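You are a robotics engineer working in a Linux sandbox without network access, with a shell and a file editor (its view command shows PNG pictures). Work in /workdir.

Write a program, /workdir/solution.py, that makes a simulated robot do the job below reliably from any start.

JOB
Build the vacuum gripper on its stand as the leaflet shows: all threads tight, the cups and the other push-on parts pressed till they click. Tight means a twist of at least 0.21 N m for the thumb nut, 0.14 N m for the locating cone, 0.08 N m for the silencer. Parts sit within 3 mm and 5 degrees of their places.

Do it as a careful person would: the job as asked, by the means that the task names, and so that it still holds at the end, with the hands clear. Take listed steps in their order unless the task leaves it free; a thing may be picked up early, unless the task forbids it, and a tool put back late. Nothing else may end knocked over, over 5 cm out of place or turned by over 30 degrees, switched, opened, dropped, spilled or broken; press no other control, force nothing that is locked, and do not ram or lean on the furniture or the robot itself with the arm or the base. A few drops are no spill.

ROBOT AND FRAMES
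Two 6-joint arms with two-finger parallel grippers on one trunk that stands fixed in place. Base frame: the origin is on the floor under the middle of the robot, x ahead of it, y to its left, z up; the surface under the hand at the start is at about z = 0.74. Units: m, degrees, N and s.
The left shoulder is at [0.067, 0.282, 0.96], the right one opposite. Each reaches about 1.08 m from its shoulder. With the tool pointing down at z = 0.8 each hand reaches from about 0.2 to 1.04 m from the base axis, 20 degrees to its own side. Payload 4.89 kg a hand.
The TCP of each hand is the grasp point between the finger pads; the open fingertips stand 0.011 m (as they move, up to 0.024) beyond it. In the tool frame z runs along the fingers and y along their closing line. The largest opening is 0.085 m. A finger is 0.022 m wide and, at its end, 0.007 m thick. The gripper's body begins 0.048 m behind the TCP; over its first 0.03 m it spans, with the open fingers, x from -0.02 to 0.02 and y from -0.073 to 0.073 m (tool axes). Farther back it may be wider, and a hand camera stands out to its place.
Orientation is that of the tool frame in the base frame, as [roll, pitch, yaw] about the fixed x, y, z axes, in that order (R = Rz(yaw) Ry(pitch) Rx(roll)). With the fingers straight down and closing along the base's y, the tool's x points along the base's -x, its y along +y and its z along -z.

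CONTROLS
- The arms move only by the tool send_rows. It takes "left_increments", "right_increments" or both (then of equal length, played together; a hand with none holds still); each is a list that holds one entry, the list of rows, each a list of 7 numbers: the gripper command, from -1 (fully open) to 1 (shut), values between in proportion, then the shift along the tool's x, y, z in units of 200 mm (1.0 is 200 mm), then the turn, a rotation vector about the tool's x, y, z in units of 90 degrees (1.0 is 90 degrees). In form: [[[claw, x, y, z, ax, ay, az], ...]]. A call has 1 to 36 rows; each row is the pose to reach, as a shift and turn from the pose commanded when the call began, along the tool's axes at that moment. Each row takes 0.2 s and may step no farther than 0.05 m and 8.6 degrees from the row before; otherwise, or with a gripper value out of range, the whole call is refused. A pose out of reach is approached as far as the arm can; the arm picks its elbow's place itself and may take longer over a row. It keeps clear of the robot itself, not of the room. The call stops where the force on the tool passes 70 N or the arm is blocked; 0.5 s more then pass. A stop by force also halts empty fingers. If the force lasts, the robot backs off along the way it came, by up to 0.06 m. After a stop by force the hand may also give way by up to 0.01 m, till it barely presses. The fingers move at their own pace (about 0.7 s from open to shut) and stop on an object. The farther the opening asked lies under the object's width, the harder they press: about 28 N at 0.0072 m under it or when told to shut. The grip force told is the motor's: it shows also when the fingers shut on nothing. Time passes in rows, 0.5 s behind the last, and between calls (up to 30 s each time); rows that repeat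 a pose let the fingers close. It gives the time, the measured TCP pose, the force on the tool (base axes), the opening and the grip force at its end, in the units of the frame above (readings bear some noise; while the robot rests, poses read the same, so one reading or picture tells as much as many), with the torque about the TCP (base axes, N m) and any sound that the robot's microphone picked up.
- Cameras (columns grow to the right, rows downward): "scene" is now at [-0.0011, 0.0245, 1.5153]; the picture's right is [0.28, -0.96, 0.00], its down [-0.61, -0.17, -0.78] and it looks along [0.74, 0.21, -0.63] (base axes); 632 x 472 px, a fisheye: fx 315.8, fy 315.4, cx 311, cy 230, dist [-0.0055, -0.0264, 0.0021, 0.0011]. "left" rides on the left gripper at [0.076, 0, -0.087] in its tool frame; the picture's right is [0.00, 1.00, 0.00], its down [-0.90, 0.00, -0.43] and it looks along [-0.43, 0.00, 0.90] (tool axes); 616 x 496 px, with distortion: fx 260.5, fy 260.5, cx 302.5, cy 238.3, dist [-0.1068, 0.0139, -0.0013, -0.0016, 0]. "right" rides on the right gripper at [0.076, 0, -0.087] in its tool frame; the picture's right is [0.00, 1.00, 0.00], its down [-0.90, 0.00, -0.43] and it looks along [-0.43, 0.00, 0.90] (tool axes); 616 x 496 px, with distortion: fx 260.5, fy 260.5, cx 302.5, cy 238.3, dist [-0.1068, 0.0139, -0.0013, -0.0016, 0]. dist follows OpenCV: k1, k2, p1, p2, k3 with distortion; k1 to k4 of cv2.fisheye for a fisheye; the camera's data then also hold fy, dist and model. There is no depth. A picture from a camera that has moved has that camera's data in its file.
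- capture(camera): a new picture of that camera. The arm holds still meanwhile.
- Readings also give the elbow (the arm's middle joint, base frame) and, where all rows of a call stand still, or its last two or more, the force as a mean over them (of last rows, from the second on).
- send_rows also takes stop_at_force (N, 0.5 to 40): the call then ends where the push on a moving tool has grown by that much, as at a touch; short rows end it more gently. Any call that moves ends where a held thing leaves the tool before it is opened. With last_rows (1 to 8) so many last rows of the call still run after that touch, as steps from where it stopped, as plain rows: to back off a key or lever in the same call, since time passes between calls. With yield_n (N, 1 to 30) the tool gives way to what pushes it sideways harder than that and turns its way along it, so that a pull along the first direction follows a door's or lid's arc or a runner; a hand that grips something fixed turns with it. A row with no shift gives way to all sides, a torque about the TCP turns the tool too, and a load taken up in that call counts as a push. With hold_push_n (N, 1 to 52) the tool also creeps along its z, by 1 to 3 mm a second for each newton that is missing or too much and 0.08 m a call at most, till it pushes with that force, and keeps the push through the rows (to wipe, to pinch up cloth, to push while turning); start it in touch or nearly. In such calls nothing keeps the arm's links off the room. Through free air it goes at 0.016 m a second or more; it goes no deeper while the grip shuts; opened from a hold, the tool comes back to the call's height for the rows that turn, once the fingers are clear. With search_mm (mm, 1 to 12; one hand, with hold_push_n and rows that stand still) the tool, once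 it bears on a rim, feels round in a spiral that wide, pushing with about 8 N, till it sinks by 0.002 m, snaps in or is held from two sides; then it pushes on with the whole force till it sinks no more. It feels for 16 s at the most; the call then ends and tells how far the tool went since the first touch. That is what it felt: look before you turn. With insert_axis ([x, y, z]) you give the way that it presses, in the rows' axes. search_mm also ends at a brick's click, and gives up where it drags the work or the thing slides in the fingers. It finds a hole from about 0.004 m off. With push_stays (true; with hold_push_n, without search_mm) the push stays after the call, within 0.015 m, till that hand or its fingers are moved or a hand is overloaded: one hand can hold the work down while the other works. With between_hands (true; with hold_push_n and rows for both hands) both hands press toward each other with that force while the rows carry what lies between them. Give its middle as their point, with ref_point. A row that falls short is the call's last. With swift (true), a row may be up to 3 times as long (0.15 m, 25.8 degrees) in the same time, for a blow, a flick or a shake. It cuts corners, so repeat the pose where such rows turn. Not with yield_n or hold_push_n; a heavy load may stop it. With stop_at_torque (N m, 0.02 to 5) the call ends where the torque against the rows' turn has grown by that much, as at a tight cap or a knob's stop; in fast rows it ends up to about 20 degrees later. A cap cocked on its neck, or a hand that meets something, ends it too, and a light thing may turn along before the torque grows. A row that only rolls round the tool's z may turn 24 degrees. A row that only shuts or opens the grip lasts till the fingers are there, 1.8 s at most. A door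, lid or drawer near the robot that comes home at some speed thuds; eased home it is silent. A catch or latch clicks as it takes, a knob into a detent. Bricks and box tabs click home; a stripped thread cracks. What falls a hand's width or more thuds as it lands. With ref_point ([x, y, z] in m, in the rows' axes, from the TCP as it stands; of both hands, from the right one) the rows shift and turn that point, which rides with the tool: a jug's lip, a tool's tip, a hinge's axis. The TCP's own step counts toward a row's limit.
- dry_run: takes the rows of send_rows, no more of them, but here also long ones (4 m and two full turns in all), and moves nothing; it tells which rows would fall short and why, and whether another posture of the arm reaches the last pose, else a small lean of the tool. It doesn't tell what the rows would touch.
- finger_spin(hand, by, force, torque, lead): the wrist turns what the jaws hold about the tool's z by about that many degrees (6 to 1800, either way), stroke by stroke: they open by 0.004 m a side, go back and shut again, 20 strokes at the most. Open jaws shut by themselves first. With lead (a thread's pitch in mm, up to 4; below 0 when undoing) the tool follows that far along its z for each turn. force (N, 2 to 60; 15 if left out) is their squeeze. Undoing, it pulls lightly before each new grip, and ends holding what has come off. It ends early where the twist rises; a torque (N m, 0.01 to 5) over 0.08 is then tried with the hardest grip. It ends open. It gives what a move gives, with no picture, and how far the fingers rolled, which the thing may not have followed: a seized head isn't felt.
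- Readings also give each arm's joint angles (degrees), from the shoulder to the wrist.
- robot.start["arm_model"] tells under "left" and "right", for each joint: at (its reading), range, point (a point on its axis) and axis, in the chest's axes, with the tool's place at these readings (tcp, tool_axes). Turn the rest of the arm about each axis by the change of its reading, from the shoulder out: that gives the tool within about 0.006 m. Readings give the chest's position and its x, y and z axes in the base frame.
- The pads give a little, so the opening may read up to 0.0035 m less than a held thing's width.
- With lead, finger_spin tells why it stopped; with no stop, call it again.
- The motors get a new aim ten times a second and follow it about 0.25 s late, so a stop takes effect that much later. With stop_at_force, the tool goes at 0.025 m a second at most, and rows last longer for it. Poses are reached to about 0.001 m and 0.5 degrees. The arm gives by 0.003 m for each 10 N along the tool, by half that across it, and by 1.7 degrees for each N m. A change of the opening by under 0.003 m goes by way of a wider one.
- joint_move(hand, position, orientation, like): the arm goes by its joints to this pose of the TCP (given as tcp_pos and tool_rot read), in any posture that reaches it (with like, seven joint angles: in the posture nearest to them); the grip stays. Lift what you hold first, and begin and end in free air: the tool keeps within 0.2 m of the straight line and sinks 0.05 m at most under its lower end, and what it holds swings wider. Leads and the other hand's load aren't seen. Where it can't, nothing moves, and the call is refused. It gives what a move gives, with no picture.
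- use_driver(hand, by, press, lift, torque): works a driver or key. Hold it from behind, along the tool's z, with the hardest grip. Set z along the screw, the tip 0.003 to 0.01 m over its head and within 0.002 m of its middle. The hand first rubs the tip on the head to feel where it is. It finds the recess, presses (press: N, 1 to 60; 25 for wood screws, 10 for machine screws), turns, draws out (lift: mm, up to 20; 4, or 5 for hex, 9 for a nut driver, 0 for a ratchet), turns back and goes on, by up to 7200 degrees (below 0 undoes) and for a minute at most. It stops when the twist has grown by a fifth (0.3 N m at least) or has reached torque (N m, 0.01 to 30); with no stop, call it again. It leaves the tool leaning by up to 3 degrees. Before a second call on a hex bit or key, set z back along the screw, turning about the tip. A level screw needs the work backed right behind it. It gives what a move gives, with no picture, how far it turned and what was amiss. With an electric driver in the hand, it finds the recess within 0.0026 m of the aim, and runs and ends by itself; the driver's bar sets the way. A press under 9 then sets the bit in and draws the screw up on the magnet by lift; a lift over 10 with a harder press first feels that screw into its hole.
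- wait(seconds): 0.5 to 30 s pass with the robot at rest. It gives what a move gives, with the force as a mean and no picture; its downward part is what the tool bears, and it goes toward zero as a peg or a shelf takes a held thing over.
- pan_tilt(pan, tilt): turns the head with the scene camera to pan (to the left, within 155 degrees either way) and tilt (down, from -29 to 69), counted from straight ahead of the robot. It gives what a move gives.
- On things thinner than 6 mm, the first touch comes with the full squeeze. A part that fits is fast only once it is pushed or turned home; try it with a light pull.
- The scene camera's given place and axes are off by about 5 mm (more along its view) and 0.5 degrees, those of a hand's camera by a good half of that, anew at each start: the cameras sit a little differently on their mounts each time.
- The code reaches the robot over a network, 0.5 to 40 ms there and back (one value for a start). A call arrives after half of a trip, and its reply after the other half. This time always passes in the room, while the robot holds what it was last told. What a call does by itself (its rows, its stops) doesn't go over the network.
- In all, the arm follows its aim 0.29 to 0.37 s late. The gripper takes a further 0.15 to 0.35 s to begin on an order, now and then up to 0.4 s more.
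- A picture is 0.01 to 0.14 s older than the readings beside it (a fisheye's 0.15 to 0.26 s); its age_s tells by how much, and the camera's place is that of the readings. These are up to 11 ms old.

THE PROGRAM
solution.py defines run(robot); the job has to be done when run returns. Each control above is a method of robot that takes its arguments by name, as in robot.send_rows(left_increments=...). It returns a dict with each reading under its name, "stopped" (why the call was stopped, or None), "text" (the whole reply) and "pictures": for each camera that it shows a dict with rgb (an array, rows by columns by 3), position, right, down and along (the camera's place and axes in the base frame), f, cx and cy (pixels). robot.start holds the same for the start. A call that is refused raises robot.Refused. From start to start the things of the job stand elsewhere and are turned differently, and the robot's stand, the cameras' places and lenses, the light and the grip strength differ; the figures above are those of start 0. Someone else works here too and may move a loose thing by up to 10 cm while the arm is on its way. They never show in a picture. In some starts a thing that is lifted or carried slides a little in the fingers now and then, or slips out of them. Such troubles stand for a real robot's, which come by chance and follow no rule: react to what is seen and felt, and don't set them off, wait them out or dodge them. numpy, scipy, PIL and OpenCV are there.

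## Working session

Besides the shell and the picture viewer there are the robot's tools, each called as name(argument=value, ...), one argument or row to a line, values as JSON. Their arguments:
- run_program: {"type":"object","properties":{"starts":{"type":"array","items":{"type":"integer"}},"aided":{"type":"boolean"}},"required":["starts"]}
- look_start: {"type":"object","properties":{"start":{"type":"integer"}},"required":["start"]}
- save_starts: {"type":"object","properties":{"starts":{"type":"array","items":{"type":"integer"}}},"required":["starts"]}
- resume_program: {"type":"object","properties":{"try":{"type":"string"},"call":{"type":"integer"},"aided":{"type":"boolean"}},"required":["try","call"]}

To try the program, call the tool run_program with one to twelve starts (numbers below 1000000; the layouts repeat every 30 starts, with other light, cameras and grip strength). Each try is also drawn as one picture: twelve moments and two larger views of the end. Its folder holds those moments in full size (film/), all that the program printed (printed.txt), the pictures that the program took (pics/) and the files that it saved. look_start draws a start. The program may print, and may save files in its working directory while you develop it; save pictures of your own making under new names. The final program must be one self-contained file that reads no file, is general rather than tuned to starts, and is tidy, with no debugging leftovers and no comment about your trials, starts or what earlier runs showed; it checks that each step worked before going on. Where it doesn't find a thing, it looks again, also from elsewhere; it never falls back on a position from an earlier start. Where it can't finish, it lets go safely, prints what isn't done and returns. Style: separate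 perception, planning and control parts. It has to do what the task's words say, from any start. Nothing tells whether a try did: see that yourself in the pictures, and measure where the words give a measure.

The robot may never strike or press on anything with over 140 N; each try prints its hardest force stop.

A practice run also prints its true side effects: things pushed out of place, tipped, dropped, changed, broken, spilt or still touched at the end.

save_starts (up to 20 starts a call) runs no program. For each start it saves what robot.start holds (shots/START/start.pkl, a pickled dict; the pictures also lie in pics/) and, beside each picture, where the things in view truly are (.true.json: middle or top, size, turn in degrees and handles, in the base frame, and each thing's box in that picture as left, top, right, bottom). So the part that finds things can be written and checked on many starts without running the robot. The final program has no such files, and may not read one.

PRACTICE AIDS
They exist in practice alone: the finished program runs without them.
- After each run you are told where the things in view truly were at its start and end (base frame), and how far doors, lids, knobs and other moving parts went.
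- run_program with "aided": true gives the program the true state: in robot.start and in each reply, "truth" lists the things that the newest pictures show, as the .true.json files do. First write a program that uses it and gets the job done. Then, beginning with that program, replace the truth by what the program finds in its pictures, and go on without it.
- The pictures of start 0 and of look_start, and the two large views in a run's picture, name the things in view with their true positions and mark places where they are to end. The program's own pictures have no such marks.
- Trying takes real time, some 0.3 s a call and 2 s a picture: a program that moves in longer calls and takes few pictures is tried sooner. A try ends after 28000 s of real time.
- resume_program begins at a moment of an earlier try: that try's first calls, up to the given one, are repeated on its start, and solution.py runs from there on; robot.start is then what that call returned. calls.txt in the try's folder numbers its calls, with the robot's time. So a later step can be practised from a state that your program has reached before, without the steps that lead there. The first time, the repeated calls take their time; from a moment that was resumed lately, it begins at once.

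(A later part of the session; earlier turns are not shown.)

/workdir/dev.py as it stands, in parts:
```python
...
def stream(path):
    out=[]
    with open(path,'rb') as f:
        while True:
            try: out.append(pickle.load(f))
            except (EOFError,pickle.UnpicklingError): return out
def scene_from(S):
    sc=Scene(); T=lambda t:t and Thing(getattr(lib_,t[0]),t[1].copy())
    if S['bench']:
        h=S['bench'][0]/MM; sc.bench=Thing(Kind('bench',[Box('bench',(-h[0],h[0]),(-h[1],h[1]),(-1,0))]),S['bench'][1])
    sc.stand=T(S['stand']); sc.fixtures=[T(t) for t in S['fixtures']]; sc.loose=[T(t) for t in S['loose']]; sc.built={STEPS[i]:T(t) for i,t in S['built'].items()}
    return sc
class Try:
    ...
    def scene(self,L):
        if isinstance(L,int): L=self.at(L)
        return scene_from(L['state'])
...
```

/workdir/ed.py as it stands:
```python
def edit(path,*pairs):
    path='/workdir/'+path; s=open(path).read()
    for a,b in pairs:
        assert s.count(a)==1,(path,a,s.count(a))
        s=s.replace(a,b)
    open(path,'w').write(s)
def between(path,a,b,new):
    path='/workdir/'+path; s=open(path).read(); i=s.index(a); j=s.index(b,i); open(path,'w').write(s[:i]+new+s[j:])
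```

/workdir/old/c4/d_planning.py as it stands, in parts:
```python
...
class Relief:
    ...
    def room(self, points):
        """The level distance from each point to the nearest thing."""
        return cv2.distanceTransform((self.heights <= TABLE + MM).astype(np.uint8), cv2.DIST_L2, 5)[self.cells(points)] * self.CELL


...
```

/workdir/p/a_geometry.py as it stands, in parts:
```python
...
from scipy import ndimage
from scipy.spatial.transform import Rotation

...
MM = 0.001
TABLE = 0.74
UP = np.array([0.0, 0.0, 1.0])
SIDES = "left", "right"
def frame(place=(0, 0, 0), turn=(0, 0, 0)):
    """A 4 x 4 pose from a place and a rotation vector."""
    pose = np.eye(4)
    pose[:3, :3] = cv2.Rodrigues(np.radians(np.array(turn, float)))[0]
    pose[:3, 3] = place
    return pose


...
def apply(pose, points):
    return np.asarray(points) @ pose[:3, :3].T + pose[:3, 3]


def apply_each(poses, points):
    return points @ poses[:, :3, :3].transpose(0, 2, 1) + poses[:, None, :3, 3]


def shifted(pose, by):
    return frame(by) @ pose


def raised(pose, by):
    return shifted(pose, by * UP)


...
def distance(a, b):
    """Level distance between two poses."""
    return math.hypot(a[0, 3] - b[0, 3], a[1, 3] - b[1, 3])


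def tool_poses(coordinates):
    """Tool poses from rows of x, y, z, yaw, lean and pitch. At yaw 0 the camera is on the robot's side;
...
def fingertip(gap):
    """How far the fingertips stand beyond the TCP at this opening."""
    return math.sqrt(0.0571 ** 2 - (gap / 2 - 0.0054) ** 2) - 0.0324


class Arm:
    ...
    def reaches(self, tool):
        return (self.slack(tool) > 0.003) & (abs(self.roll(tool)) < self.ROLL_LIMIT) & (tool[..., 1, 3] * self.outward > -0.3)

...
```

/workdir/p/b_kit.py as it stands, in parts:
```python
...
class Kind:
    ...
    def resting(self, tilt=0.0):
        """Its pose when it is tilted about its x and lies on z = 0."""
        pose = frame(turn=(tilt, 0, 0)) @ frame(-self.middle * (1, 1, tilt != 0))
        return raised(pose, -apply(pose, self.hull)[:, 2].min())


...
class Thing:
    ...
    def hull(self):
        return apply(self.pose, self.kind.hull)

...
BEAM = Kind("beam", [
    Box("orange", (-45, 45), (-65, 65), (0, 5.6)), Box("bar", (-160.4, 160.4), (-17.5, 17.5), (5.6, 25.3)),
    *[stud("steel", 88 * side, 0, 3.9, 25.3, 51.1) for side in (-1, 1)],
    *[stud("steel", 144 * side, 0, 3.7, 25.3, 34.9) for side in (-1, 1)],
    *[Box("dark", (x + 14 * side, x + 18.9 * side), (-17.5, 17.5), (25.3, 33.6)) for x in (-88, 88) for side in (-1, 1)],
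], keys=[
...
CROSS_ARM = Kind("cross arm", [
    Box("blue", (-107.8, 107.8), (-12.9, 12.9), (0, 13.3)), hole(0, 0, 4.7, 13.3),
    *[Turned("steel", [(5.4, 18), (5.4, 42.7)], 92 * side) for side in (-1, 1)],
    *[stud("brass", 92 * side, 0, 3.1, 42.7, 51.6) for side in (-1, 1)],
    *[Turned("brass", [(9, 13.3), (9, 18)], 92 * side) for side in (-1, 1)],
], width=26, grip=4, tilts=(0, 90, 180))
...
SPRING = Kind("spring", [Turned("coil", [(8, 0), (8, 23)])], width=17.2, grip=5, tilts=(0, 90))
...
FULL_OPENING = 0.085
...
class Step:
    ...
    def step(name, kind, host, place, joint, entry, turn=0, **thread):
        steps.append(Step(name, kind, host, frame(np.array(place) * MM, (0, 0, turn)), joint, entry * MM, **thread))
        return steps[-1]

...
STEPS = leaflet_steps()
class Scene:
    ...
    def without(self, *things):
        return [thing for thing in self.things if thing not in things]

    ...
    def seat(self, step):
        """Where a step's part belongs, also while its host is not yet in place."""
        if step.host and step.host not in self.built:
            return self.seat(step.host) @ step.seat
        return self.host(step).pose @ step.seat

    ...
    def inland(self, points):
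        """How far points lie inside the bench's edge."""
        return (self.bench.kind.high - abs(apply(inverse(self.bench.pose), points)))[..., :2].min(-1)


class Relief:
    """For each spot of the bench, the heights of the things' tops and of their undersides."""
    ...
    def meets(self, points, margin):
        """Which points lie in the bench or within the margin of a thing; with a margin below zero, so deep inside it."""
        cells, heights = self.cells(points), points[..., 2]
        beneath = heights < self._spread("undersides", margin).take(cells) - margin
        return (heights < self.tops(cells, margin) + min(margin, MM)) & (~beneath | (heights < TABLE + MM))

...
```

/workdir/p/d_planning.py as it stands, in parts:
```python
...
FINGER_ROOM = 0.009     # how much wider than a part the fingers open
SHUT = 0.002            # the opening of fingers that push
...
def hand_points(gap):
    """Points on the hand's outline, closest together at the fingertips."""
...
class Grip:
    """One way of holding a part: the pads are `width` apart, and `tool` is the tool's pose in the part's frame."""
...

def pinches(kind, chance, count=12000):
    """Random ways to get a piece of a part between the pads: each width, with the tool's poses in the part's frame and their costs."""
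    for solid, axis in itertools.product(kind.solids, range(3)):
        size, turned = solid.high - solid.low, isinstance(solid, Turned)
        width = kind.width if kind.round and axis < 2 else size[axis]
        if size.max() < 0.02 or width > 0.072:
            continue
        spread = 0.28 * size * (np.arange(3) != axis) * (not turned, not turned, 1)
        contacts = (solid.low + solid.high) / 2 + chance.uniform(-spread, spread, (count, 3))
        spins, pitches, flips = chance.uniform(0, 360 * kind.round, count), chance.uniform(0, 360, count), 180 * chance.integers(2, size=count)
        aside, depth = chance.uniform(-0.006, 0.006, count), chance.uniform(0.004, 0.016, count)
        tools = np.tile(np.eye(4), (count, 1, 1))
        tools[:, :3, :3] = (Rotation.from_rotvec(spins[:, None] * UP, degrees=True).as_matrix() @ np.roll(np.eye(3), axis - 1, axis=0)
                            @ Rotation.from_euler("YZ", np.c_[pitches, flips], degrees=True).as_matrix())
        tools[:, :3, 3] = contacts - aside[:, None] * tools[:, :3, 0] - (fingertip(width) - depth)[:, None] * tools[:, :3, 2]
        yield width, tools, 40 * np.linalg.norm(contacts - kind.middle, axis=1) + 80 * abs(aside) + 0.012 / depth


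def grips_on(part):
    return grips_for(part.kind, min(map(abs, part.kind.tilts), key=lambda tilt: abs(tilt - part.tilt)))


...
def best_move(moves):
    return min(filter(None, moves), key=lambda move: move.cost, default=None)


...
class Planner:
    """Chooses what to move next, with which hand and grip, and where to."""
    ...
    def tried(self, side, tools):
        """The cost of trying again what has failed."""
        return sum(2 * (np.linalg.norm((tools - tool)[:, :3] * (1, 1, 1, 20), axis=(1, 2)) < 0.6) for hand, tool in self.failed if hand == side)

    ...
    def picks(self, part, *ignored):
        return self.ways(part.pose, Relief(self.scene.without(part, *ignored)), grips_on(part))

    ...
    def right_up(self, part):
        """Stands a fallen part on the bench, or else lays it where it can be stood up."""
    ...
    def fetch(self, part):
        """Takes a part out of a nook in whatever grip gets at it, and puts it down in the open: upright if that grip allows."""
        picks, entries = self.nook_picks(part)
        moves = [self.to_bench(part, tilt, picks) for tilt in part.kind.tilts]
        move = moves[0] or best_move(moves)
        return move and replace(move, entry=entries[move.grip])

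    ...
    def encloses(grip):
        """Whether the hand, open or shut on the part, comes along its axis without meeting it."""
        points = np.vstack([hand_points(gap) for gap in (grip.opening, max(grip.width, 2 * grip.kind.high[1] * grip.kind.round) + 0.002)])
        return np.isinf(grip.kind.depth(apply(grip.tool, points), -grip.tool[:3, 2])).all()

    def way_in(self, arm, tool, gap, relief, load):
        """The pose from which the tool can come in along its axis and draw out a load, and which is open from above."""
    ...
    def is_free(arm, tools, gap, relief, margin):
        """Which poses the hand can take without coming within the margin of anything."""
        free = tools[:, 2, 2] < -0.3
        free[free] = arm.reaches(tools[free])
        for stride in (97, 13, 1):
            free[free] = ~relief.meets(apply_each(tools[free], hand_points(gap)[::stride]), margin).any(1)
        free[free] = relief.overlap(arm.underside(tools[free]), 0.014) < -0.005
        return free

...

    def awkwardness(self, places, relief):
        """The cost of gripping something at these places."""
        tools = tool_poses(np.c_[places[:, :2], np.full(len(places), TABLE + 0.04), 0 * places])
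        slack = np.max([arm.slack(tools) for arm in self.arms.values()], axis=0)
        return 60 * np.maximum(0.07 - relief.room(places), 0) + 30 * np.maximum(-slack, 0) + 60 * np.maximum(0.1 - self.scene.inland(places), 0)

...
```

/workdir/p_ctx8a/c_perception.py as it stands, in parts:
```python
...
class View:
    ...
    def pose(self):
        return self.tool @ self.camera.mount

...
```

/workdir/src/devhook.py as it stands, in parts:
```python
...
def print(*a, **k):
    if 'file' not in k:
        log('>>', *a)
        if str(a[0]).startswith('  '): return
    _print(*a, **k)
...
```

```bash
cd /workdir && cat dev.py && cat > /tmp/d1.py <<'E'
from dev import *
for r in sys.argv[1].split(','):
    T=Try(f'029_start{r}'); sc=scene_from(stream(T.run+'/states.pkl')[-1]); pl=Planner(T.arms,sc)
    odd=[p for p in sc.loose if not p.standing] or sorted([p for p in sc.loose if p.kind is SPRING],key=lambda p:distance(p.pose,sc.stand.pose))[:2]
    for part in odd:
        print(r,part.kind.name,np.round((part.middle-sc.stand.pose[:3,3])/MM),'tilt %.0f'%part.tilt, np.round(part.middle/MM))
        relief=Relief(sc.without(part))
        for (width,holds,costs),side in itertools.product(pinches(part.kind,pl.chance),SIDES):
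            arm,tools,gap=pl.arms[side],part.pose@holds,width+FINGER_ROOM
            down=tools[:,2,2]<-.3; reach=down&arm.reaches(tools)
            hand=reach.copy(); hand[hand]=~relief.meets(apply_each(tools[hand],hand_points(gap)),.002).any(1)
            free=pl.is_free(arm,tools,gap,relief,.002)
            idx=np.flatnonzero(free)[:200]
            enc=[i for i in idx if pl.encloses(Grip(part.kind,side,width,holds[i]))]
            wi=[i for i in enc if pl.way_in(arm,tools[i],gap,relief,part.hull) is not None]
            print('   ',side,'w%.0f'%(width/MM),'down',down.sum(),'reach',reach.sum(),'hand',hand.sum(),'free',free.sum(),'enc',len(enc),'way',len(wi))
E
PYTHONPATH=. python /tmp/d1.py 84,85,87,88,90,91,93
```

```text
import sys,os,glob,pickle,time,types
os.environ.setdefault('OPENBLAS_NUM_THREADS','1')
sys.path.insert(0,'/workdir'); import build
_n='lib_%d'%os.getpid(); open(f'/tmp/{_n}.py','w').write(build.source(os.environ.get('UPTO','z'))); sys.path.insert(0,'/tmp')
lib_=__import__(_n); globals().update({k:v for k,v in vars(lib_).items() if not k.startswith('__')})
np.set_printoptions(suppress=True,precision=2,linewidth=220)
NAMES={'gripper beam':BEAM,'cross arm':CROSS_ARM,'vacuum ejector':EJECTOR,'thumb nut':NUT,'silencer':SILENCER,'vacuum filter':FILTER,'air coupling':PLUG,'part sensor':SENSOR,'locating cone':CONE,'coil spring':SPRING,'bellows cup':CUP}
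KN={v:k for k,v in vars(lib_).items() if isinstance(v,Kind)}
def load(run):
    D=pickle.load(open(run+'/survey.pkl','rb')); cams={}; views=[]; truth={}
    for s in D['shots']:
        pic=dict(s['pic']); pic['rgb']=cv2.imdecode(pic['rgb'],1)
        if s['side'] not in cams: cams[s['side']]=Camera(pic,s['tool'])
        v=View(cams[s['side']],pic['rgb'],s['tool'],s['gap']); v.name=s['name']; v.side=s['side']; v.rgb=pic['rgb']; views.append(v)
        for t in s['truth']:
            if t['name'] in NAMES: truth[t['name'],round(t['centre'][0],2),round(t['centre'][1],2)]=t
    T=[]
    for t in truth.values():
        k=NAMES[t['name']]; th=Thing(k,frame((*t['centre'][:2],TABLE),(0,0,t['yaw']+(90 if k is CROSS_ARM else 0))))
        if not any(distance(th.pose,o.pose)<.005 for o in T): T.append(th)
    return views,list(cams.values()),T,D['start']
def stream(path):
    out=[]
    with open(path,'rb') as f:
        while True:
            try: out.append(pickle.load(f))
            except (EOFError,pickle.UnpicklingError): return out
def scene_from(S):
    sc=Scene(); T=lambda t:t and Thing(getattr(lib_,t[0]),t[1].copy())
    if S['bench']:
        h=S['bench'][0]/MM; sc.bench=Thing(Kind('bench',[Box('bench',(-h[0],h[0]),(-h[1],h[1]),(-1,0))]),S['bench'][1])
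    sc.stand=T(S['stand']); sc.fixtures=[T(t) for t in S['fixtures']]; sc.loose=[T(t) for t in S['loose']]; sc.built={STEPS[i]:T(t) for i,t in S['built'].items()}
    return sc
class Try:
    def __init__(self,run):
        self.run=glob.glob('/workdir/runs/'+run)[0]; self.start=pickle.load(open(self.run+'/start.pkl','rb')); self.looks=stream(self.run+'/looks.pkl')
        tool=lambda s:frame(self.start[s+'_tcp_pos'])@frame(turn=Rotation.from_euler('xyz',self.start[s+'_tool_rot'],degrees=True).as_rotvec(degrees=True))
        self.cams={s:Camera(self.start['pictures'][s],tool(s)) for s in ('left','right')}
        for s,c in self.cams.items(): c.first=c.mount; c.mount=self.looks[-1]['state']['mounts'][s]
        self.arms={s:Arm(self.start,s) for s in self.cams}
    def view(self,L):
        if isinstance(L,int): L=self.at(L)
        rgb=cv2.imdecode(L['png'],1); v=View(self.cams[L['side']],rgb,L['tool'],L['gap']); v.rgb=rgb; v.L=L; return v
    def at(self,call): return min(self.looks,key=lambda L:abs(L['call']-call))
    def scene(self,L):
        if isinstance(L,int): L=self.at(L)
        return scene_from(L['state'])
def drawn(v,things,scene=None,scale=1,crop=(0,0,616,400)):
    im=cv2.resize(v.image,None,fx=scale,fy=scale,interpolation=cv2.INTER_CUBIC)
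    for t in things:
        P=sightings(v,t,scene or things,2)[0]
        if len(P):
            for u in v.project(P): cv2.circle(im,tuple(np.round(((u+.5)*scale-.5)*16).astype(int)),10,(255,0,255),-1,cv2.LINE_AA,4)
    return im[crop[1]*scale:crop[3]*scale,crop[0]*scale:crop[2]*scale]
def sheet(ims,name='a',cols=3):
    ims=list(ims)
    while len(ims)%cols: ims.append(ims[0]*0)
    cv2.imwrite(f'/workdir/v/{name}.png',np.vstack([np.hstack(ims[k:k+cols]) for k in range(0,len(ims),cols)])[...,::-1])
def overlay(views,things,name='a',scale=1,cols=3,crop=(0,0,616,400),scene=None):
    sheet([drawn(v,things,scene,scale,crop) for v in views],name,cols)
RUNS=sorted(glob.glob('/workdir/runs/019_*'))
def around(v,point,half=60,scale=3,things=(),scene=None):
    u=v.project(np.array(point)); x,y=int(np.clip(u[0],half,616-half)),int(np.clip(u[1],half,496-half))
    return drawn(v,things,scene,scale,(x-half,y-half,x+half,y+half))Traceback (most recent call last):
  File "/tmp/d1.py", line 1, in <module>
    from dev import *
  File "/workdir/dev.py", line 5, in <module>
    lib_=__import__(_n); globals().update({k:v for k,v in vars(lib_).items() if not k.startswith('__')})
  File "/tmp/lib_8420.py", line 12, in <module>
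    import cv2
ModuleNotFoundError: No module named 'cv2'
```

```bash
cd /workdir && cat t9.py && python t9.py 84,85,87,88,90,91,93,96 && echo ok
```

```text
from dev import *
ims=[]
for r in sys.argv[1].split(','):
    T=Try(r if '_' in r else f'029_start{r}'); L=[l for l in T.looks if l['tag']=='examine'][-4:]
    sc=scene_from(stream(T.run+'/states.pkl')[-1]); odd=[p for p in sc.loose if not p.standing] or [min(sc.loose,key=lambda p:distance(p.pose,sc.stand.pose))]
    p=odd[-1]; row=[around(T.view(l),p.middle,80,2) for l in (L[0],L[3])]
    cv2.putText(row[0],r+' '+p.kind.name,(4,16),0,.6,(255,255,0),2); ims+=row
sheet(ims,'a',4)
ok
```

```bash
cd /workdir && echo $PYTHONPATH; PYTHONPATH=$PYTHONPATH:. python /tmp/d1.py 84,85,87,88,90,91,93
```

```text
84 thumb nut [ -19. -139.   10.] tilt 180 [836. -89. 750.]
    left w28 down 4816 reach 1948 hand 1 free 1 enc 1 way 0
    right w28 down 4816 reach 3233 hand 5 free 5 enc 5 way 0
    left w28 down 4850 reach 2014 hand 4 free 4 enc 4 way 0
    right w28 down 4850 reach 3227 hand 4 free 4 enc 4 way 0
    left w19 down 0 reach 0 hand 0 free 0 enc 0 way 0
    right w19 down 0 reach 0 hand 0 free 0 enc 0 way 0
85 spring [80. 16. 12.] tilt 0 [934.  66. 751.]
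    left w17 down 4852 reach 1650 hand 0 free 0 enc 0 way 0
    right w17 down 4852 reach 909 hand 0 free 0 enc 0 way 0
    left w17 down 4784 reach 1691 hand 0 free 0 enc 0 way 0
    right w17 down 4784 reach 856 hand 0 free 0 enc 0 way 0
    left w23 down 0 reach 0 hand 0 free 0 enc 0 way 0
    right w23 down 0 reach 0 hand 0 free 0 enc 0 way 0
85 spring [176.  61.  12.] tilt 0 [1031.  111.  752.]
    left w17 down 4890 reach 698 hand 1 free 0 enc 0 way 0
    right w17 down 4890 reach 0 hand 0 free 0 enc 0 way 0
    left w17 down 4853 reach 663 hand 0 free 0 enc 0 way 0
    right w17 down 4853 reach 0 hand 0 free 0 enc 0 way 0
    left w23 down 0 reach 0 hand 0 free 0 enc 0 way 0
    right w23 down 0 reach 0 hand 0 free 0 enc 0 way 0
87 silencer [-32.   1.  61.] tilt 90 [823. 151. 801.]
    left w21 down 3281 reach 2208 hand 0 free 0 enc 0 way 0
    right w21 down 3281 reach 1308 hand 0 free 0 enc 0 way 0
    left w21 down 3312 reach 2237 hand 0 free 0 enc 0 way 0
    right w21 down 3312 reach 1297 hand 0 free 0 enc 0 way 0
    left w39 down 4718 reach 3301 hand 0 free 0 enc 0 way 0
    right w39 down 4718 reach 2078 hand 0 free 0 enc 0 way 0
88 silencer [81. 56. 20.] tilt 180 [936. 156. 760.]
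    left w21 down 4816 reach 2294 hand 0 free 0 enc 0 way 0
    right w21 down 4816 reach 335 hand 0 free 0 enc 0 way 0
    left w21 down 4850 reach 2314 hand 0 free 0 enc 0 way 0
    right w21 down 4850 reach 324 hand 0 free 0 enc 0 way 0
    left w39 down 0 reach 0 hand 0 free 0 enc 0 way 0
    right w39 down 0 reach 0 hand 0 free 0 enc 0 way 0
90 filter [ 46. -61.  62.] tilt 8 [901. -11. 802.]
    left w26 down 4831 reach 1495 hand 0 free 0 enc 0 way 0
    right w26 down 4831 reach 2046 hand 0 free 0 enc 0 way 0
    left w26 down 4815 reach 1498 hand 0 free 0 enc 0 way 0
    right w26 down 4815 reach 2008 hand 0 free 0 enc 0 way 0
    left w33 down 0 reach 0 hand 0 free 0 enc 0 way 0
    right w33 down 0 reach 0 hand 0 free 0 enc 0 way 0
91 ejector [200.  55.  15.] tilt 90 [1055.  105.  755.]
    left w29 down 0 reach 0 hand 0 free 0 enc 0 way 0
    right w29 down 0 reach 0 hand 0 free 0 enc 0 way 0
    left w27 down 4893 reach 924 hand 0 free 0 enc 0 way 0
    right w27 down 4893 reach 0 hand 0 free 0 enc 0 way 0
93 plug [ 24. 105.  22.] tilt 180 [879.  55. 762.]
    left w21 down 4816 reach 2599 hand 0 free 0 enc 0 way 0
    right w21 down 4816 reach 1637 hand 0 free 0 enc 0 way 0
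    left w21 down 4850 reach 2570 hand 0 free 0 enc 0 way 0
    right w21 down 4850 reach 1585 hand 0 free 0 enc 0 way 0
    left w45 down 0 reach 0 hand 0 free 0 enc 0 way 0
    right w45 down 0 reach 0 hand 0 free 0 enc 0 way 0
```

View /workdir/v/a.png

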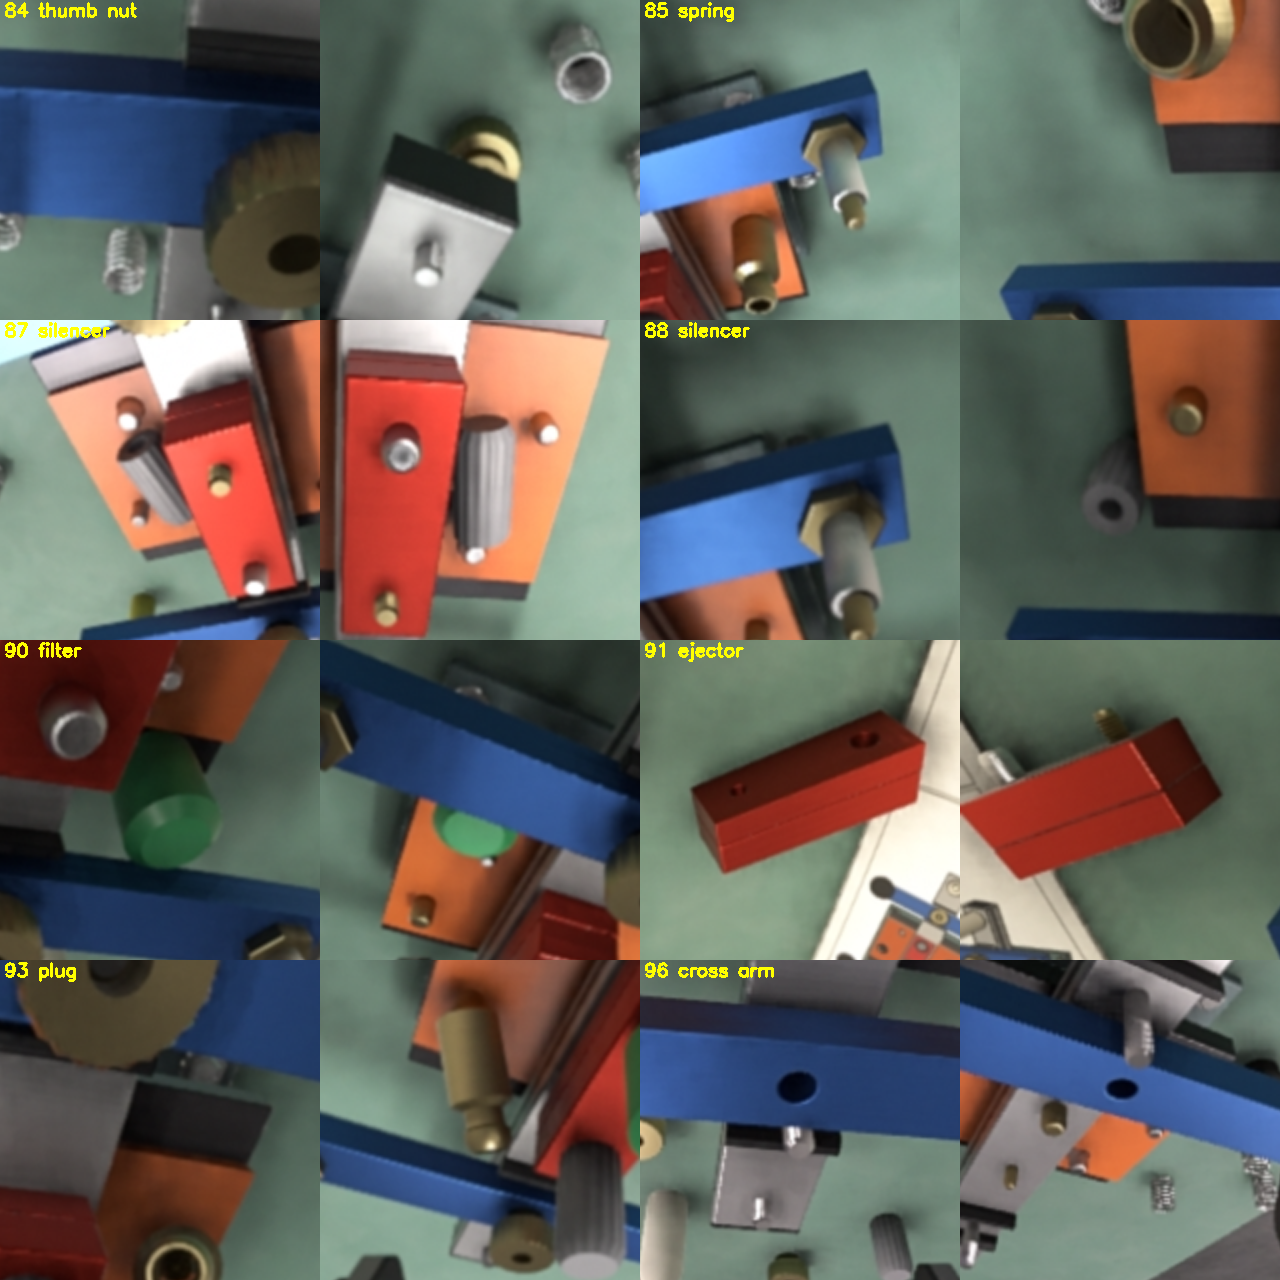

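```bash
cd /workdir && cat > /tmp/e1.py <<'E'
from ed import *
P='p/d_planning.py'
between(P,'@dataclass\nclass Sweep:','def first_move','''@dataclass
class Sweep:
    """The fingers, `gap` apart, come in from `entry` to `start`, behind a part, and push it along as far as `goal`."""
    part: Thing
    side: str
    gap: float
    entry: np.ndarray
    start: np.ndarray
    goal: np.ndarray
    cost: float


def nudges(part, gap, chance, count=40000):
    """Random ways to set a fingertip behind a part: the tool's poses, the level ways of the pushes, and their costs."""
    tools = np.tile(np.eye(4), (count, 1, 1))
    tools[:, :3, :3] = Rotation.random(count, random_state=chance).as_matrix()
    angles = chance.uniform(0, 2 * np.pi, count)
    ways = np.c_[np.cos(angles), np.sin(angles), 0 * angles]
    blade = (-0.008, 0.008) if gap == SHUT else (gap / 2, gap / 2 + 0.007)
    corners = apply_each(tools, np.array([(x, y, fingertip(gap)) for x in (-0.011, 0.011) for y in blade]))
    behind = (ways @ (part.hull[::4] - part.middle).T).min(1) - chance.uniform(0.002, 0.012, count)
    ahead = np.einsum("nki,ni->nk", corners - corners.mean(1, keepdims=True), ways).max(1)
    tools[:, :3, 3] = part.middle + (behind - ahead)[:, None] * ways - corners.mean(1)
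    tools[:, 2, 3] = part.hull[:, 2].min() + chance.uniform(0.003, 0.012, count) - corners[..., 2].min(1)
    squareness = (abs(np.einsum("nik,ni->nk", tools[:, :3, :3], ways)) * (0.9 if gap == SHUT else 0.6, 1, 1)).max(1)
    return tools, ways, 4 * (1 - squareness) + 1 + tools[:, 2, 2]


''')
between(P,'    def sweep(self, part):','    def in_the_way','''    def sweep(self, part):
        """The push that brings a part that can't be gripped to the handiest place."""
        if self.sweeps >= self.SWEEPS or part.kind in (BEAM, CROSS_ARM):
            return None
        reliefs = Relief(self.scene.things), Relief(self.scene.without(part))
        sweeps = sorted((sweep for side in SIDES for gap in (SHUT, FULL_OPENING) for sweep in self.pushes(part, side, gap, *reliefs)),
                        key=lambda sweep: sweep.cost)[:20]
        for sweep in sweeps:
            pushed = shifted(part.pose, 0.8 * (sweep.goal - sweep.start)[:3, 3])
            if self.ways(raised(pushed, TABLE - part.hull[:, 2].min()), reliefs[1], grips_on(part)):
                return sweep
        return best_move(sweeps)

    def pushes(self, part, side, gap, with_part, without):
        """The pushes that one hand can give a part, each as far as is best."""
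        arm, (tools, ways, costs) = self.arms[side], nudges(part, gap, self.chance)
        index = np.flatnonzero(self.is_free(arm, tools, gap, with_part, 0.002))
        index = index[np.argsort(costs[index])][:400]
        tools, ways, costs = tools[index], ways[index], costs[index]
        costs += self.tried(side, tools) + 2 * ~self.is_free(arm, tools, gap, without, 0.004)
        free, lengths, totals = np.ones(len(tools), bool), np.zeros(len(tools)), np.full(len(tools), np.inf)
        for length in np.arange(0.006, 0.16, 0.006):
            moved, shifts = tools.copy(), max(length - 0.008, 0) * ways
            moved[:, :3, 3] += length * ways
            free[free] = self.is_free(arm, moved[free], gap, without, 0.002)
            free[free] = without.meets(part.hull[::4] + shifts[free, None], -0.002).mean(1) < 0.05
            here = costs + self.awkwardness(part.middle + shifts, without) + 5 * length
            better = free & (here < totals) & (length > 0.02)
            lengths[better], totals[better] = length, here[better]
        for best in np.argsort(totals)[:min(np.isfinite(totals).sum(), 30)]:
            entry = self.way_in(arm, tools[best], gap, with_part, np.zeros((0, 3)))
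            if entry is not None:
                yield Sweep(part, side, gap, entry, tools[best], shifted(tools[best], lengths[best] * ways[best]), totals[best])

''')
E
cat ed.py; python /tmp/e1.py && cat > t11.py <<'E'
from dev import *
def chain(pl,sc,p,verbose=False):
    out=[]
    for it in range(5):
        t0=time.process_time()
        if pl.picks(p) and (p.standing or pl.right_up(p)): return out+['std']
        m=pl.fetch(p)
        if m: return out+['fetch%d'%round(Thing(p.kind,m.goal).tilt)]
        s=pl.sweep(p)
        if not s: return out+['STUCK']
        d=(s.goal-s.start)[:3,3]; out.append('sweep%s%d(%d,%d)'%(s.side[0],s.gap/MM,d[0]/MM,d[1]/MM)+(' %.0fs z%s'%(time.process_time()-t0,s.start[:3,2]) if verbose else ''))
        pl.failed.append((s.side,s.start))
        p.pose=shifted(p.pose,d*(1-.008/np.linalg.norm(d)))
        rel=Relief(sc.without(p)); 
        for _ in range(80):
            if rel.meets(p.hull-.001*UP,-.001).any(): break
            p.pose=raised(p.pose,-.001)
    return out+['STUCK']
if sys.argv[1]=='real':
    for r in '84,85,87,88,90,91,93'.split(','):
        T=Try(f'029_start{r}'); sc=scene_from(stream(T.run+'/states.pkl')[-1]); pl=Planner(T.arms,sc)
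        for p in [p for p in sc.loose if not p.standing] or sorted([p for p in sc.loose if p.kind is SPRING],key=lambda p:distance(p.pose,sc.stand.pose))[:2]:
            print(r,p.kind.name,np.round((p.middle-sc.stand.pose[:3,3])/MM),'tilt %.0f'%p.tilt,chain(pl,sc,p,True),flush=True)
else:
    rng=np.random.default_rng(int(sys.argv[1])); TS={r:Try(f'028_start{r}') for r in range(76,84)}
    for T in TS.values(): T.looks=None
    for n in range(int(sys.argv[2])):
        r=rng.integers(76,84); T=TS[r]; k=rng.integers(3,len(STEPS)); step=STEPS[k]
        S=[s for s in stream(T.run+'/states.pkl') if len(s['done'])==k][-1]; sc=scene_from(S); pl=Planner(T.arms,sc)
        c=[p for p in sc.loose if p.kind is step.kind]
        if not c: continue
        p=c[0]; rel=Relief(sc.without(p))
        for _ in range(200):
            tilt=rng.choice(p.kind.tilts) if rng.random()<.6 else 90
            pose=frame((*(sc.seat(step)[:2,3]+rng.normal(size=2)*.04),TABLE),(0,0,rng.uniform(0,360)))@p.kind.resting(tilt)
            if not rel.meets(apply(pose,p.kind.hull)+.0015*UP,0).any(): break
        p.pose=pose; t0=time.process_time()
        print(r,step.name,np.round((p.middle-sc.stand.pose[:3,3])/MM)[:2],tilt,chain(pl,sc,p),'%.0fs'%(time.process_time()-t0),flush=True)
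E
python t11.py real
```

```text
def edit(path,*pairs):
    path='/workdir/'+path; s=open(path).read()
    for a,b in pairs:
        assert s.count(a)==1,(path,a,s.count(a))
        s=s.replace(a,b)
    open(path,'w').write(s)
def between(path,a,b,new):
    path='/workdir/'+path; s=open(path).read(); i=s.index(a); j=s.index(b,i); open(path,'w').write(s[:i]+new+s[j:])
84 thumb nut [ -19. -139.   10.] tilt 180 ['STUCK']
85 spring [80. 16. 12.] tilt 0 ['STUCK']
85 spring [176.  61.  12.] tilt 0 ['sweepl2(-16,-25) 4s z[ 0.29 -0.66 -0.69]', 'sweepl2(1,-23) 1s z[ 0.21 -0.87 -0.44]', 'STUCK']
87 silencer [-32.   1.  61.] tilt 90 ['sweepl2(3,-23) 7s z[ 0.23  0.07 -0.97]', 'sweepr2(-1,-23) 6s z[ 0.81  0.02 -0.59]', 'sweepr2(2,-23) 6s z[ 0.38 -0.01 -0.93]', 'sweepr2(0,-23) 5s z[ 0.7  -0.26 -0.66]', 'sweepr2(-1,-23) 3s z[ 0.68  0.06 -0.73]', 'STUCK']
88 silencer [81. 56. 20.] tilt 180 ['sweepl85(0,-23) 1s z[ 0.03 -0.94 -0.34]', 'STUCK']
90 filter [ 46. -61.  62.] tilt 8 ['sweepl2(-23,-1) 4s z[ 0.07 -0.43 -0.9 ]', 'STUCK']
91 ejector [200.  55.  15.] tilt 90 ['sweepl2(-19,-30) 2s z[ 0.58 -0.55 -0.6 ]', 'sweepl2(14,19) 1s z[ 0.57 -0.   -0.82]', 'sweepl2(-9,-22) 3s z[ 0.5  -0.38 -0.77]', 'sweepl2(9,21) 2s z[ 0.47 -0.11 -0.88]', 'sweepl2(-9,-21) 2s z[ 0.53 -0.46 -0.71]', 'STUCK']
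93 plug [ 24. 105.  22.] tilt 180 ['STUCK']
```

```bash
cd /workdir && (timeout 550 python t11.py 1 60 > o1.txt 2>&1 & timeout 550 python t11.py 2 60 > o2.txt 2>&1; wait); cat o1.txt o2.txt | grep -c "\['std'\]"; cat o1.txt o2.txt | wc -l; cat o1.txt o2.txt | grep -v "\['std'\]"
```

```text
41
114
79 left cone [ 23. 115.] 90 ['sweepl2(-22,-9)', 'sweepl2(23,4)', 'sweepl2(-23,-6)', 'sweepl2(23,-3)', 'sweepl2(-23,1)', 'STUCK'] 14s
82 ejector [-37. 115.] 0 ['STUCK'] 2s
77 spring 2 on the right cross arm [  95. -151.] 90 ['fetch90'] 1s
80 ejector [123. -28.] 90 ['sweepr2(-1,23)', 'sweepr2(-11,-21)', 'sweepr2(2,-23)', 'sweepr85(0,23)', 'sweepl2(-13,-19)', 'STUCK'] 5s
78 cup 2 on the left cross arm [ 22. 111.] 90 ['sweepl2(11,-21)', 'sweepl2(-23,-4)', 'STUCK'] 3s
76 cup 1 on the left cross arm [111.  52.] 90 ['sweepl2(4,-35)', 'fetch90'] 3s
76 plug [121.   5.] 90 ['sweepl2(-8,22)', 'sweepl2(-15,18)', 'sweepl85(1,-23)', 'STUCK'] 4s
83 spring 1 on the right cross arm [-92. -74.] 90 ['STUCK'] 2s
76 spring 1 on the left cross arm [ 26. 143.] 90 ['sweepl2(-54,93)', 'std'] 2s
76 right thumb nut [ -10. -130.] 0 ['STUCK'] 1s
76 cup 1 on the left cross arm [113. 129.] 90 ['sweepl85(37,39)', 'std'] 3s
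78 spring 1 on the left cross arm [-30.  89.] 0 ['STUCK'] 1s
80 plug [ 80. -37.] 90 ['STUCK'] 1s
77 sensor [ -91. -109.] 180 ['fetch180'] 7s
79 cup 2 on the right cross arm [133. -54.] 90 ['sweepr2(-7,28)', 'STUCK'] 2s
81 filter [102. -28.] 180 ['fetch180'] 0s
76 cup 1 on the right cross arm [ -86. -102.] 90 ['fetch90'] 2s
78 spring 2 on the left cross arm [94. 32.] 90 ['STUCK'] 1s
78 spring 2 on the right cross arm [115. -79.] 90 ['fetch90'] 0s
80 sensor [-100.    5.] 90 ['fetch90'] 0s
83 spring 1 on the right cross arm [-91. -47.] 90 ['sweepl2(-27,31)', 'std'] 3s
83 cup 1 on the left cross arm [-46. 108.] 90 ['sweepl2(99,120)', 'std'] 4s
81 spring 2 on the right cross arm [  69. -118.] 90 ['STUCK'] 1s
77 spring 1 on the right cross arm [-60. -78.] 0 ['STUCK'] 1s
79 sensor [-129.  -89.] 90 ['fetch90'] 1s
80 silencer [  3. -98.] 180 ['STUCK'] 1s
77 left thumb nut [ 16. 101.] 90 ['STUCK'] 1s
76 right thumb nut [ -28. -122.] 90 ['fetch90'] 1s
80 sensor [-105.  -85.] 0 ['STUCK'] 5s
80 spring 2 on the left cross arm [47. 97.] 90 ['STUCK'] 1s
80 spring 1 on the left cross arm [-106.  131.] 90 ['fetch90'] 1s
82 silencer [150.  23.] 90 ['sweepr2(0,-29)', 'sweepr2(-21,-21)', 'std'] 3s
80 silencer [16. 81.] 180 ['STUCK'] 1s
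79 sensor [-81.  72.] 0 ['fetch0'] 7s
76 cup 2 on the right cross arm [  48. -134.] 180 ['fetch90'] 1s
83 sensor [-105.   55.] 90 ['sweepl2(18,-14)', 'sweepr2(4,-23)', 'sweepr2(0,23)', 'sweepr85(1,-23)', 'sweepl2(6,23)', 'STUCK'] 26s
82 filter [-98.  47.] 90 ['fetch0'] 1s
79 cup 1 on the left cross arm [-79. 105.] 180 ['STUCK'] 4s
81 right cone [  27. -136.] 90 ['sweepr2(19,14)', 'sweepr2(12,20)', 'sweepr2(-23,-3)', 'sweepr2(7,22)', 'STUCK'] 13s
83 spring 2 on the right cross arm [  46. -107.] 90 ['sweepr85(-22,-7)', 'STUCK'] 5s
79 spring 2 on the right cross arm [  48. -111.] 90 ['sweepr2(-23,-3)', 'sweepr2(-20,-12)', 'STUCK'] 5s
79 right cone [ -32. -125.] 90 ['sweepr85(0,23)', 'sweepl2(-9,22)', 'sweepl2(21,-9)', 'STUCK'] 13s
83 spring 1 on the right cross arm [-57. -91.] 0 ['STUCK'] 1s
76 filter [ 98. -12.] 0 ['STUCK'] 1s
81 left thumb nut [-37. 102.] 0 ['sweepl2(22,8)', 'STUCK'] 4s
77 filter [92.  4.] 90 ['STUCK'] 1s
81 spring 2 on the right cross arm [ 98. -54.] 90 ['STUCK'] 1s
78 spring 1 on the left cross arm [-104.  119.] 90 ['fetch90'] 1s
78 spring 2 on the right cross arm [ 60. -92.] 0 ['STUCK'] 1s
79 ejector [ 72. 115.] 90 ['sweepl2(-35,5)', 'STUCK'] 3s
83 cup 2 on the right cross arm [  84. -108.] 90 ['sweepr2(78,-43)', 'std'] 3s
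79 sensor [-75. -73.] 90 ['STUCK'] 2s
83 filter [ 46. -84.] 180 ['STUCK'] 1s
79 spring 2 on the left cross arm [ 61. 119.] 90 ['sweepl85(9,101)', 'std'] 2s
77 spring 1 on the right cross arm [-117. -103.] 90 ['fetch90'] 1s
80 cup 1 on the left cross arm [-89.  61.] 90 ['fetch0'] 1s
77 right thumb nut [  51. -110.] 180 ['sweepr2(-23,3)', 'STUCK'] 4s
77 silencer [-94.  69.] 90 ['fetch90'] 1s
76 right thumb nut [  40. -103.] 180 ['STUCK'] 1s
76 spring 2 on the left cross arm [-120.   75.] 90 ['fetch90'] 1s
78 spring 2 on the right cross arm [ 91. -86.] 0 ['STUCK'] 1s
79 spring 1 on the right cross arm [-58. -78.] 90 ['STUCK'] 1s
82 silencer [101.  94.] 90 ['STUCK'] 1s
79 silencer [45. 83.] 90 ['STUCK'] 1s
79 spring 2 on the right cross arm [117. -51.] 90 ['STUCK'] 1s
78 filter [  34. -144.] 90 ['sweepr2(23,2)', 'sweepr2(17,16)', 'sweepr2(20,12)', 'fetch90'] 9s
80 spring 1 on the right cross arm [-88. -71.] 90 ['sweepl2(-6,35)', 'fetch90'] 10s
77 plug [-8. 84.] 0 ['STUCK'] 1s
78 plug [79. 44.] 180 ['STUCK'] 1s
76 spring 1 on the left cross arm [86. 98.] 0 ['STUCK'] 1s
79 spring 2 on the left cross arm [84. 41.] 90 ['STUCK'] 1s
81 right cone [ -28. -146.] 90 ['sweepr2(-41,5)', 'std'] 4s
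77 plug [70. 99.] 90 ['STUCK'] 1s
```

```bash
cd /workdir && cat > /tmp/e2.py <<'E'
from ed import *
P='p/d_planning.py'
between(P,'    def awkwardness(self','    def sweep(self','''    def open_bench(self, relief):
        """The places where a part can be gripped with ease."""
        places = np.array([(x, y, TABLE) for x in np.arange(0.6, 1.1, 0.008) for y in np.arange(-0.7, 0.7, 0.008)])
        tools = tool_poses(np.c_[places + 0.04 * UP, 0 * places])
        slack = np.max([arm.slack(tools) for arm in self.arms.values()], axis=0)
        return KDTree(places[(relief.room(places) > 0.06 - np.minimum(slack, 0) / 2) & (self.scene.inland(places) > 0.08)])

''')
edit(P,('''        reliefs = Relief(self.scene.things), Relief(self.scene.without(part))
''','''        reliefs = Relief(self.scene.things), Relief(self.scene.without(part))
'''),
('''        free, lengths, totals =''','''        open_bench = self.open_bench(without)
        free, lengths, totals ='''),
('self.awkwardness(part.middle + shifts, without) + 5 * length','150 * open_bench.query((part.middle + shifts) * (1, 1, 0) + TABLE * UP)[0] + 5 * length'),
('free = tools[:, 2, 2] < -0.3','free = tools[:, 2, 2] < -float(__import__("os").environ.get("SL",.3))'),
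('count=40000','count=int(__import__("os").environ.get("N",40000))'),
('count=12000','count=int(__import__("os").environ.get("N",40000))//3'),
)
edit('p/a_geometry.py',('from scipy.spatial.transform','from scipy.spatial import KDTree\nfrom scipy.spatial.transform'))
E
python /tmp/e2.py; (timeout 570 python t11.py 1 60 > o1.txt 2>&1 & SL=.12 N=200000 timeout 570 python t11.py 1 60 > o2.txt 2>&1; wait); for f in o1.txt o2.txt; do wc -l $f; grep -c STUCK $f;  grep -v "\['std'\]" $f | cut -c1-170; done
```

```text
56 o1.txt
23
79 left cone [ 23. 115.] 90 ['sweepl85(23,0)', 'sweepl85(-23,6)', 'sweepl85(32,-14)', 'sweepl2(-23,0)', 'sweepl2(-23,0)', 'STUCK'] 19s
82 ejector [-37. 115.] 0 ['STUCK'] 2s
77 spring 2 on the right cross arm [  95. -151.] 90 ['fetch90'] 1s
80 ejector [123. -28.] 90 ['sweepr2(-7,-22)', 'sweepr85(-6,-23)', 'sweepr2(19,13)', 'sweepr2(-21,11)', 'sweepr2(2,23)', 'STUCK'] 11s
78 cup 2 on the left cross arm [ 22. 111.] 90 ['sweepl2(-21,-9)', 'STUCK'] 2s
76 cup 1 on the left cross arm [111.  52.] 90 ['sweepl2(-22,-8)', 'sweepl85(-15,-17)', 'STUCK'] 4s
76 plug [121.   5.] 90 ['sweepl2(-15,39)', 'sweepl85(18,-15)', 'sweepl2(8,22)', 'sweepl2(-20,21)', 'sweepl2(-21,10)', 'STUCK'] 9s
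83 spring 1 on the right cross arm [-92. -74.] 90 ['STUCK'] 2s
76 spring 1 on the left cross arm [ 26. 143.] 90 ['sweepl85(78,29)', 'std'] 3s
76 right thumb nut [ -10. -130.] 0 ['STUCK'] 1s
76 cup 1 on the left cross arm [113. 129.] 90 ['sweepl85(27,46)', 'std'] 3s
78 spring 1 on the left cross arm [-30.  89.] 0 ['STUCK'] 1s
80 plug [ 80. -37.] 90 ['STUCK'] 1s
77 sensor [ -91. -109.] 180 ['fetch180'] 8s
79 cup 2 on the right cross arm [133. -54.] 90 ['sweepr85(7,22)', 'sweepl2(-15,-18)', 'sweepr2(-8,22)', 'sweepl85(-15,-25)', 'STUCK'] 5s
81 filter [102. -28.] 180 ['STUCK'] 1s
76 cup 1 on the right cross arm [ -86. -102.] 90 ['fetch90'] 2s
78 spring 2 on the left cross arm [94. 32.] 90 ['STUCK'] 1s
78 spring 2 on the right cross arm [115. -79.] 90 ['fetch90'] 1s
80 sensor [-100.    5.] 90 ['sweepr85(-48,96)', 'std'] 3s
83 spring 1 on the right cross arm [-91. -47.] 90 ['sweepl2(-24,80)', 'fetch90'] 5s
83 cup 1 on the left cross arm [-46. 108.] 90 ['sweepr2(-105,-88)', 'std'] 4s
81 spring 2 on the right cross arm [  69. -118.] 90 ['STUCK'] 1s
77 spring 1 on the right cross arm [-60. -78.] 0 ['STUCK'] 1s
79 sensor [-129.  -89.] 90 ['fetch90'] 1s
80 silencer [  3. -98.] 180 ['STUCK'] 1s
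77 left thumb nut [ 16. 101.] 90 ['STUCK'] 1s
76 right thumb nut [ -28. -122.] 90 ['sweepl2(21,-20)', 'sweepr2(-11,21)', 'sweepl2(11,-21)', 'sweepl2(0,23)', 'STUCK'] 15s
80 sensor [-105.  -85.] 0 ['STUCK'] 5s
80 spring 2 on the left cross arm [47. 97.] 90 ['STUCK'] 1s
80 spring 1 on the left cross arm [-106.  131.] 90 ['fetch90'] 1s
82 silencer [150.  23.] 90 ['sweepr2(-23,55)', 'sweepl2(-22,-9)', 'sweepl2(-23,-3)', 'sweepl2(-20,-11)', 'sweepl85(4,-23)', 'STUCK'] 9s
80 silencer [16. 81.] 180 ['STUCK'] 1s
79 sensor [-81.  72.] 0 ['fetch0'] 5s
76 cup 2 on the right cross arm [  48. -134.] 180 ['fetch90'] 1s
83 sensor [-105.   55.] 90 ['sweepl2(23,0)', 'sweepr2(-18,-15)', 'sweepl85(-4,23)', 'sweepr2(23,5)', 'sweepl2(-17,-16)', 'STUCK'] 27s
56 o2.txt
17
79 left cone [ 23. 115.] 90 ['sweepl85(23,0)', 'sweepl85(19,-13)', 'sweepl2(-23,-2)', 'sweepl85(-23,0)', 'STUCK'] 37s
82 ejector [-37. 115.] 0 ['STUCK'] 13s
77 spring 2 on the right cross arm [  95. -151.] 90 ['fetch90'] 1s
80 ejector [123. -28.] 90 ['sweepr2(9,-34)', 'sweepr2(-2,-29)', 'sweepr2(-22,8)', 'sweepr85(22,7)', 'sweepr2(3,-23)', 'STUCK'] 34s
78 cup 2 on the left cross arm [ 22. 111.] 90 ['sweepl2(-23,1)', 'sweepl85(23,-3)', 'sweepl2(-4,-23)', 'STUCK'] 21s
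76 cup 1 on the left cross arm [111.  52.] 90 ['sweepl85(22,-7)', 'fetch90'] 4s
76 plug [121.   5.] 90 ['sweepl2(3,35)', 'sweepl2(-9,28)', 'sweepl2(-23,-3)', 'sweepl2(-29,1)', 'sweepl2(0,-23)', 'STUCK'] 29s
83 spring 1 on the right cross arm [-92. -74.] 90 ['STUCK'] 14s
76 spring 1 on the left cross arm [ 26. 143.] 90 ['sweepl85(81,21)', 'std'] 7s
76 right thumb nut [ -10. -130.] 0 ['STUCK'] 7s
76 cup 1 on the left cross arm [113. 129.] 90 ['sweepl85(46,46)', 'std'] 8s
78 spring 1 on the left cross arm [-30.  89.] 0 ['STUCK'] 6s
80 plug [ 80. -37.] 90 ['STUCK'] 4s
77 sensor [ -91. -109.] 180 ['fetch180'] 12s
79 cup 2 on the right cross arm [133. -54.] 90 ['sweepl2(-16,-25)', 'fetch90'] 7s
81 filter [102. -28.] 180 ['fetch180'] 1s
76 cup 1 on the right cross arm [ -86. -102.] 90 ['fetch90'] 10s
78 spring 2 on the left cross arm [94. 32.] 90 ['sweepr2(-23,5)', 'STUCK'] 7s
78 spring 2 on the right cross arm [115. -79.] 90 ['fetch90'] 1s
80 sensor [-100.    5.] 90 ['fetch90'] 1s
83 spring 1 on the right cross arm [-91. -47.] 90 ['sweepl85(-67,-106)', 'std'] 19s
83 cup 1 on the left cross arm [-46. 108.] 90 ['fetch90'] 1s
81 spring 2 on the right cross arm [  69. -118.] 90 ['STUCK'] 4s
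77 spring 1 on the right cross arm [-60. -78.] 0 ['STUCK'] 5s
79 sensor [-129.  -89.] 90 ['fetch90'] 5s
80 silencer [  3. -98.] 180 ['STUCK'] 4s
77 left thumb nut [ 16. 101.] 90 ['STUCK'] 4s
76 right thumb nut [ -28. -122.] 90 ['fetch90'] 1s
80 sensor [-105.  -85.] 0 ['STUCK'] 22s
80 spring 2 on the left cross arm [47. 97.] 90 ['STUCK'] 4s
80 spring 1 on the left cross arm [-106.  131.] 90 ['fetch90'] 3s
82 silencer [150.  23.] 90 ['sweepr2(-4,47)', 'sweepr2(-5,35)', 'sweepl85(29,20)', 'sweepl2(33,63)', 'std'] 24s
80 silencer [16. 81.] 180 ['STUCK'] 4s
79 sensor [-81.  72.] 0 ['fetch0'] 2s
76 cup 2 on the right cross arm [  48. -134.] 180 ['fetch90'] 1s
83 sensor [-105.   55.] 90 ['sweepl2(23,1)', 'fetch0'] 17s
```

```bash
cd /workdir && sed -i 's/        p.pose=pose; t0=time.process_time()/        p.pose=pose; t0=time.process_time()\n        if os.environ.get("BARE"): sc.loose=[p]/' t11.py && (BARE=1 timeout 570 python t11.py 1 60 > o1.txt 2>&1 & BARE=1 SL=.12 N=200000 timeout 570 python t11.py 1 60 > o2.txt 2>&1; wait); for f in o1.txt o2.txt; do wc -l $f; grep -c STUCK $f; done;  grep STUCK o2.txt | cut -c1-170
```

```text
56 o1.txt
19
56 o2.txt
16
79 left cone [ 23. 115.] 90 ['sweepl85(23,0)', 'sweepl85(19,-13)', 'sweepl2(-23,-2)', 'sweepl85(-23,0)', 'STUCK'] 37s
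82 ejector [-37. 115.] 0 ['STUCK'] 11s
80 ejector [123. -28.] 90 ['sweepr2(9,-34)', 'sweepr2(-2,-29)', 'sweepr2(-22,8)', 'sweepr85(22,7)', 'sweepr2(3,-23)', 'STUCK'] 30s
78 cup 2 on the left cross arm [ 22. 111.] 90 ['sweepl2(-23,1)', 'sweepl85(23,-3)', 'sweepl2(-4,-23)', 'STUCK'] 21s
76 plug [121.   5.] 90 ['sweepl2(3,35)', 'sweepl2(-9,28)', 'sweepl2(-23,-3)', 'sweepl2(-29,1)', 'sweepl2(0,-23)', 'STUCK'] 25s
83 spring 1 on the right cross arm [-92. -74.] 90 ['STUCK'] 16s
76 right thumb nut [ -10. -130.] 0 ['STUCK'] 8s
78 spring 1 on the left cross arm [-30.  89.] 0 ['STUCK'] 5s
80 plug [ 80. -37.] 90 ['STUCK'] 4s
78 spring 2 on the left cross arm [94. 32.] 90 ['sweepr2(-23,5)', 'STUCK'] 7s
77 spring 1 on the right cross arm [-60. -78.] 0 ['STUCK'] 14s
80 silencer [  3. -98.] 180 ['STUCK'] 6s
77 left thumb nut [ 16. 101.] 90 ['STUCK'] 4s
80 sensor [-105.  -85.] 0 ['STUCK'] 33s
80 spring 2 on the left cross arm [47. 97.] 90 ['STUCK'] 4s
80 silencer [16. 81.] 180 ['STUCK'] 5s
```

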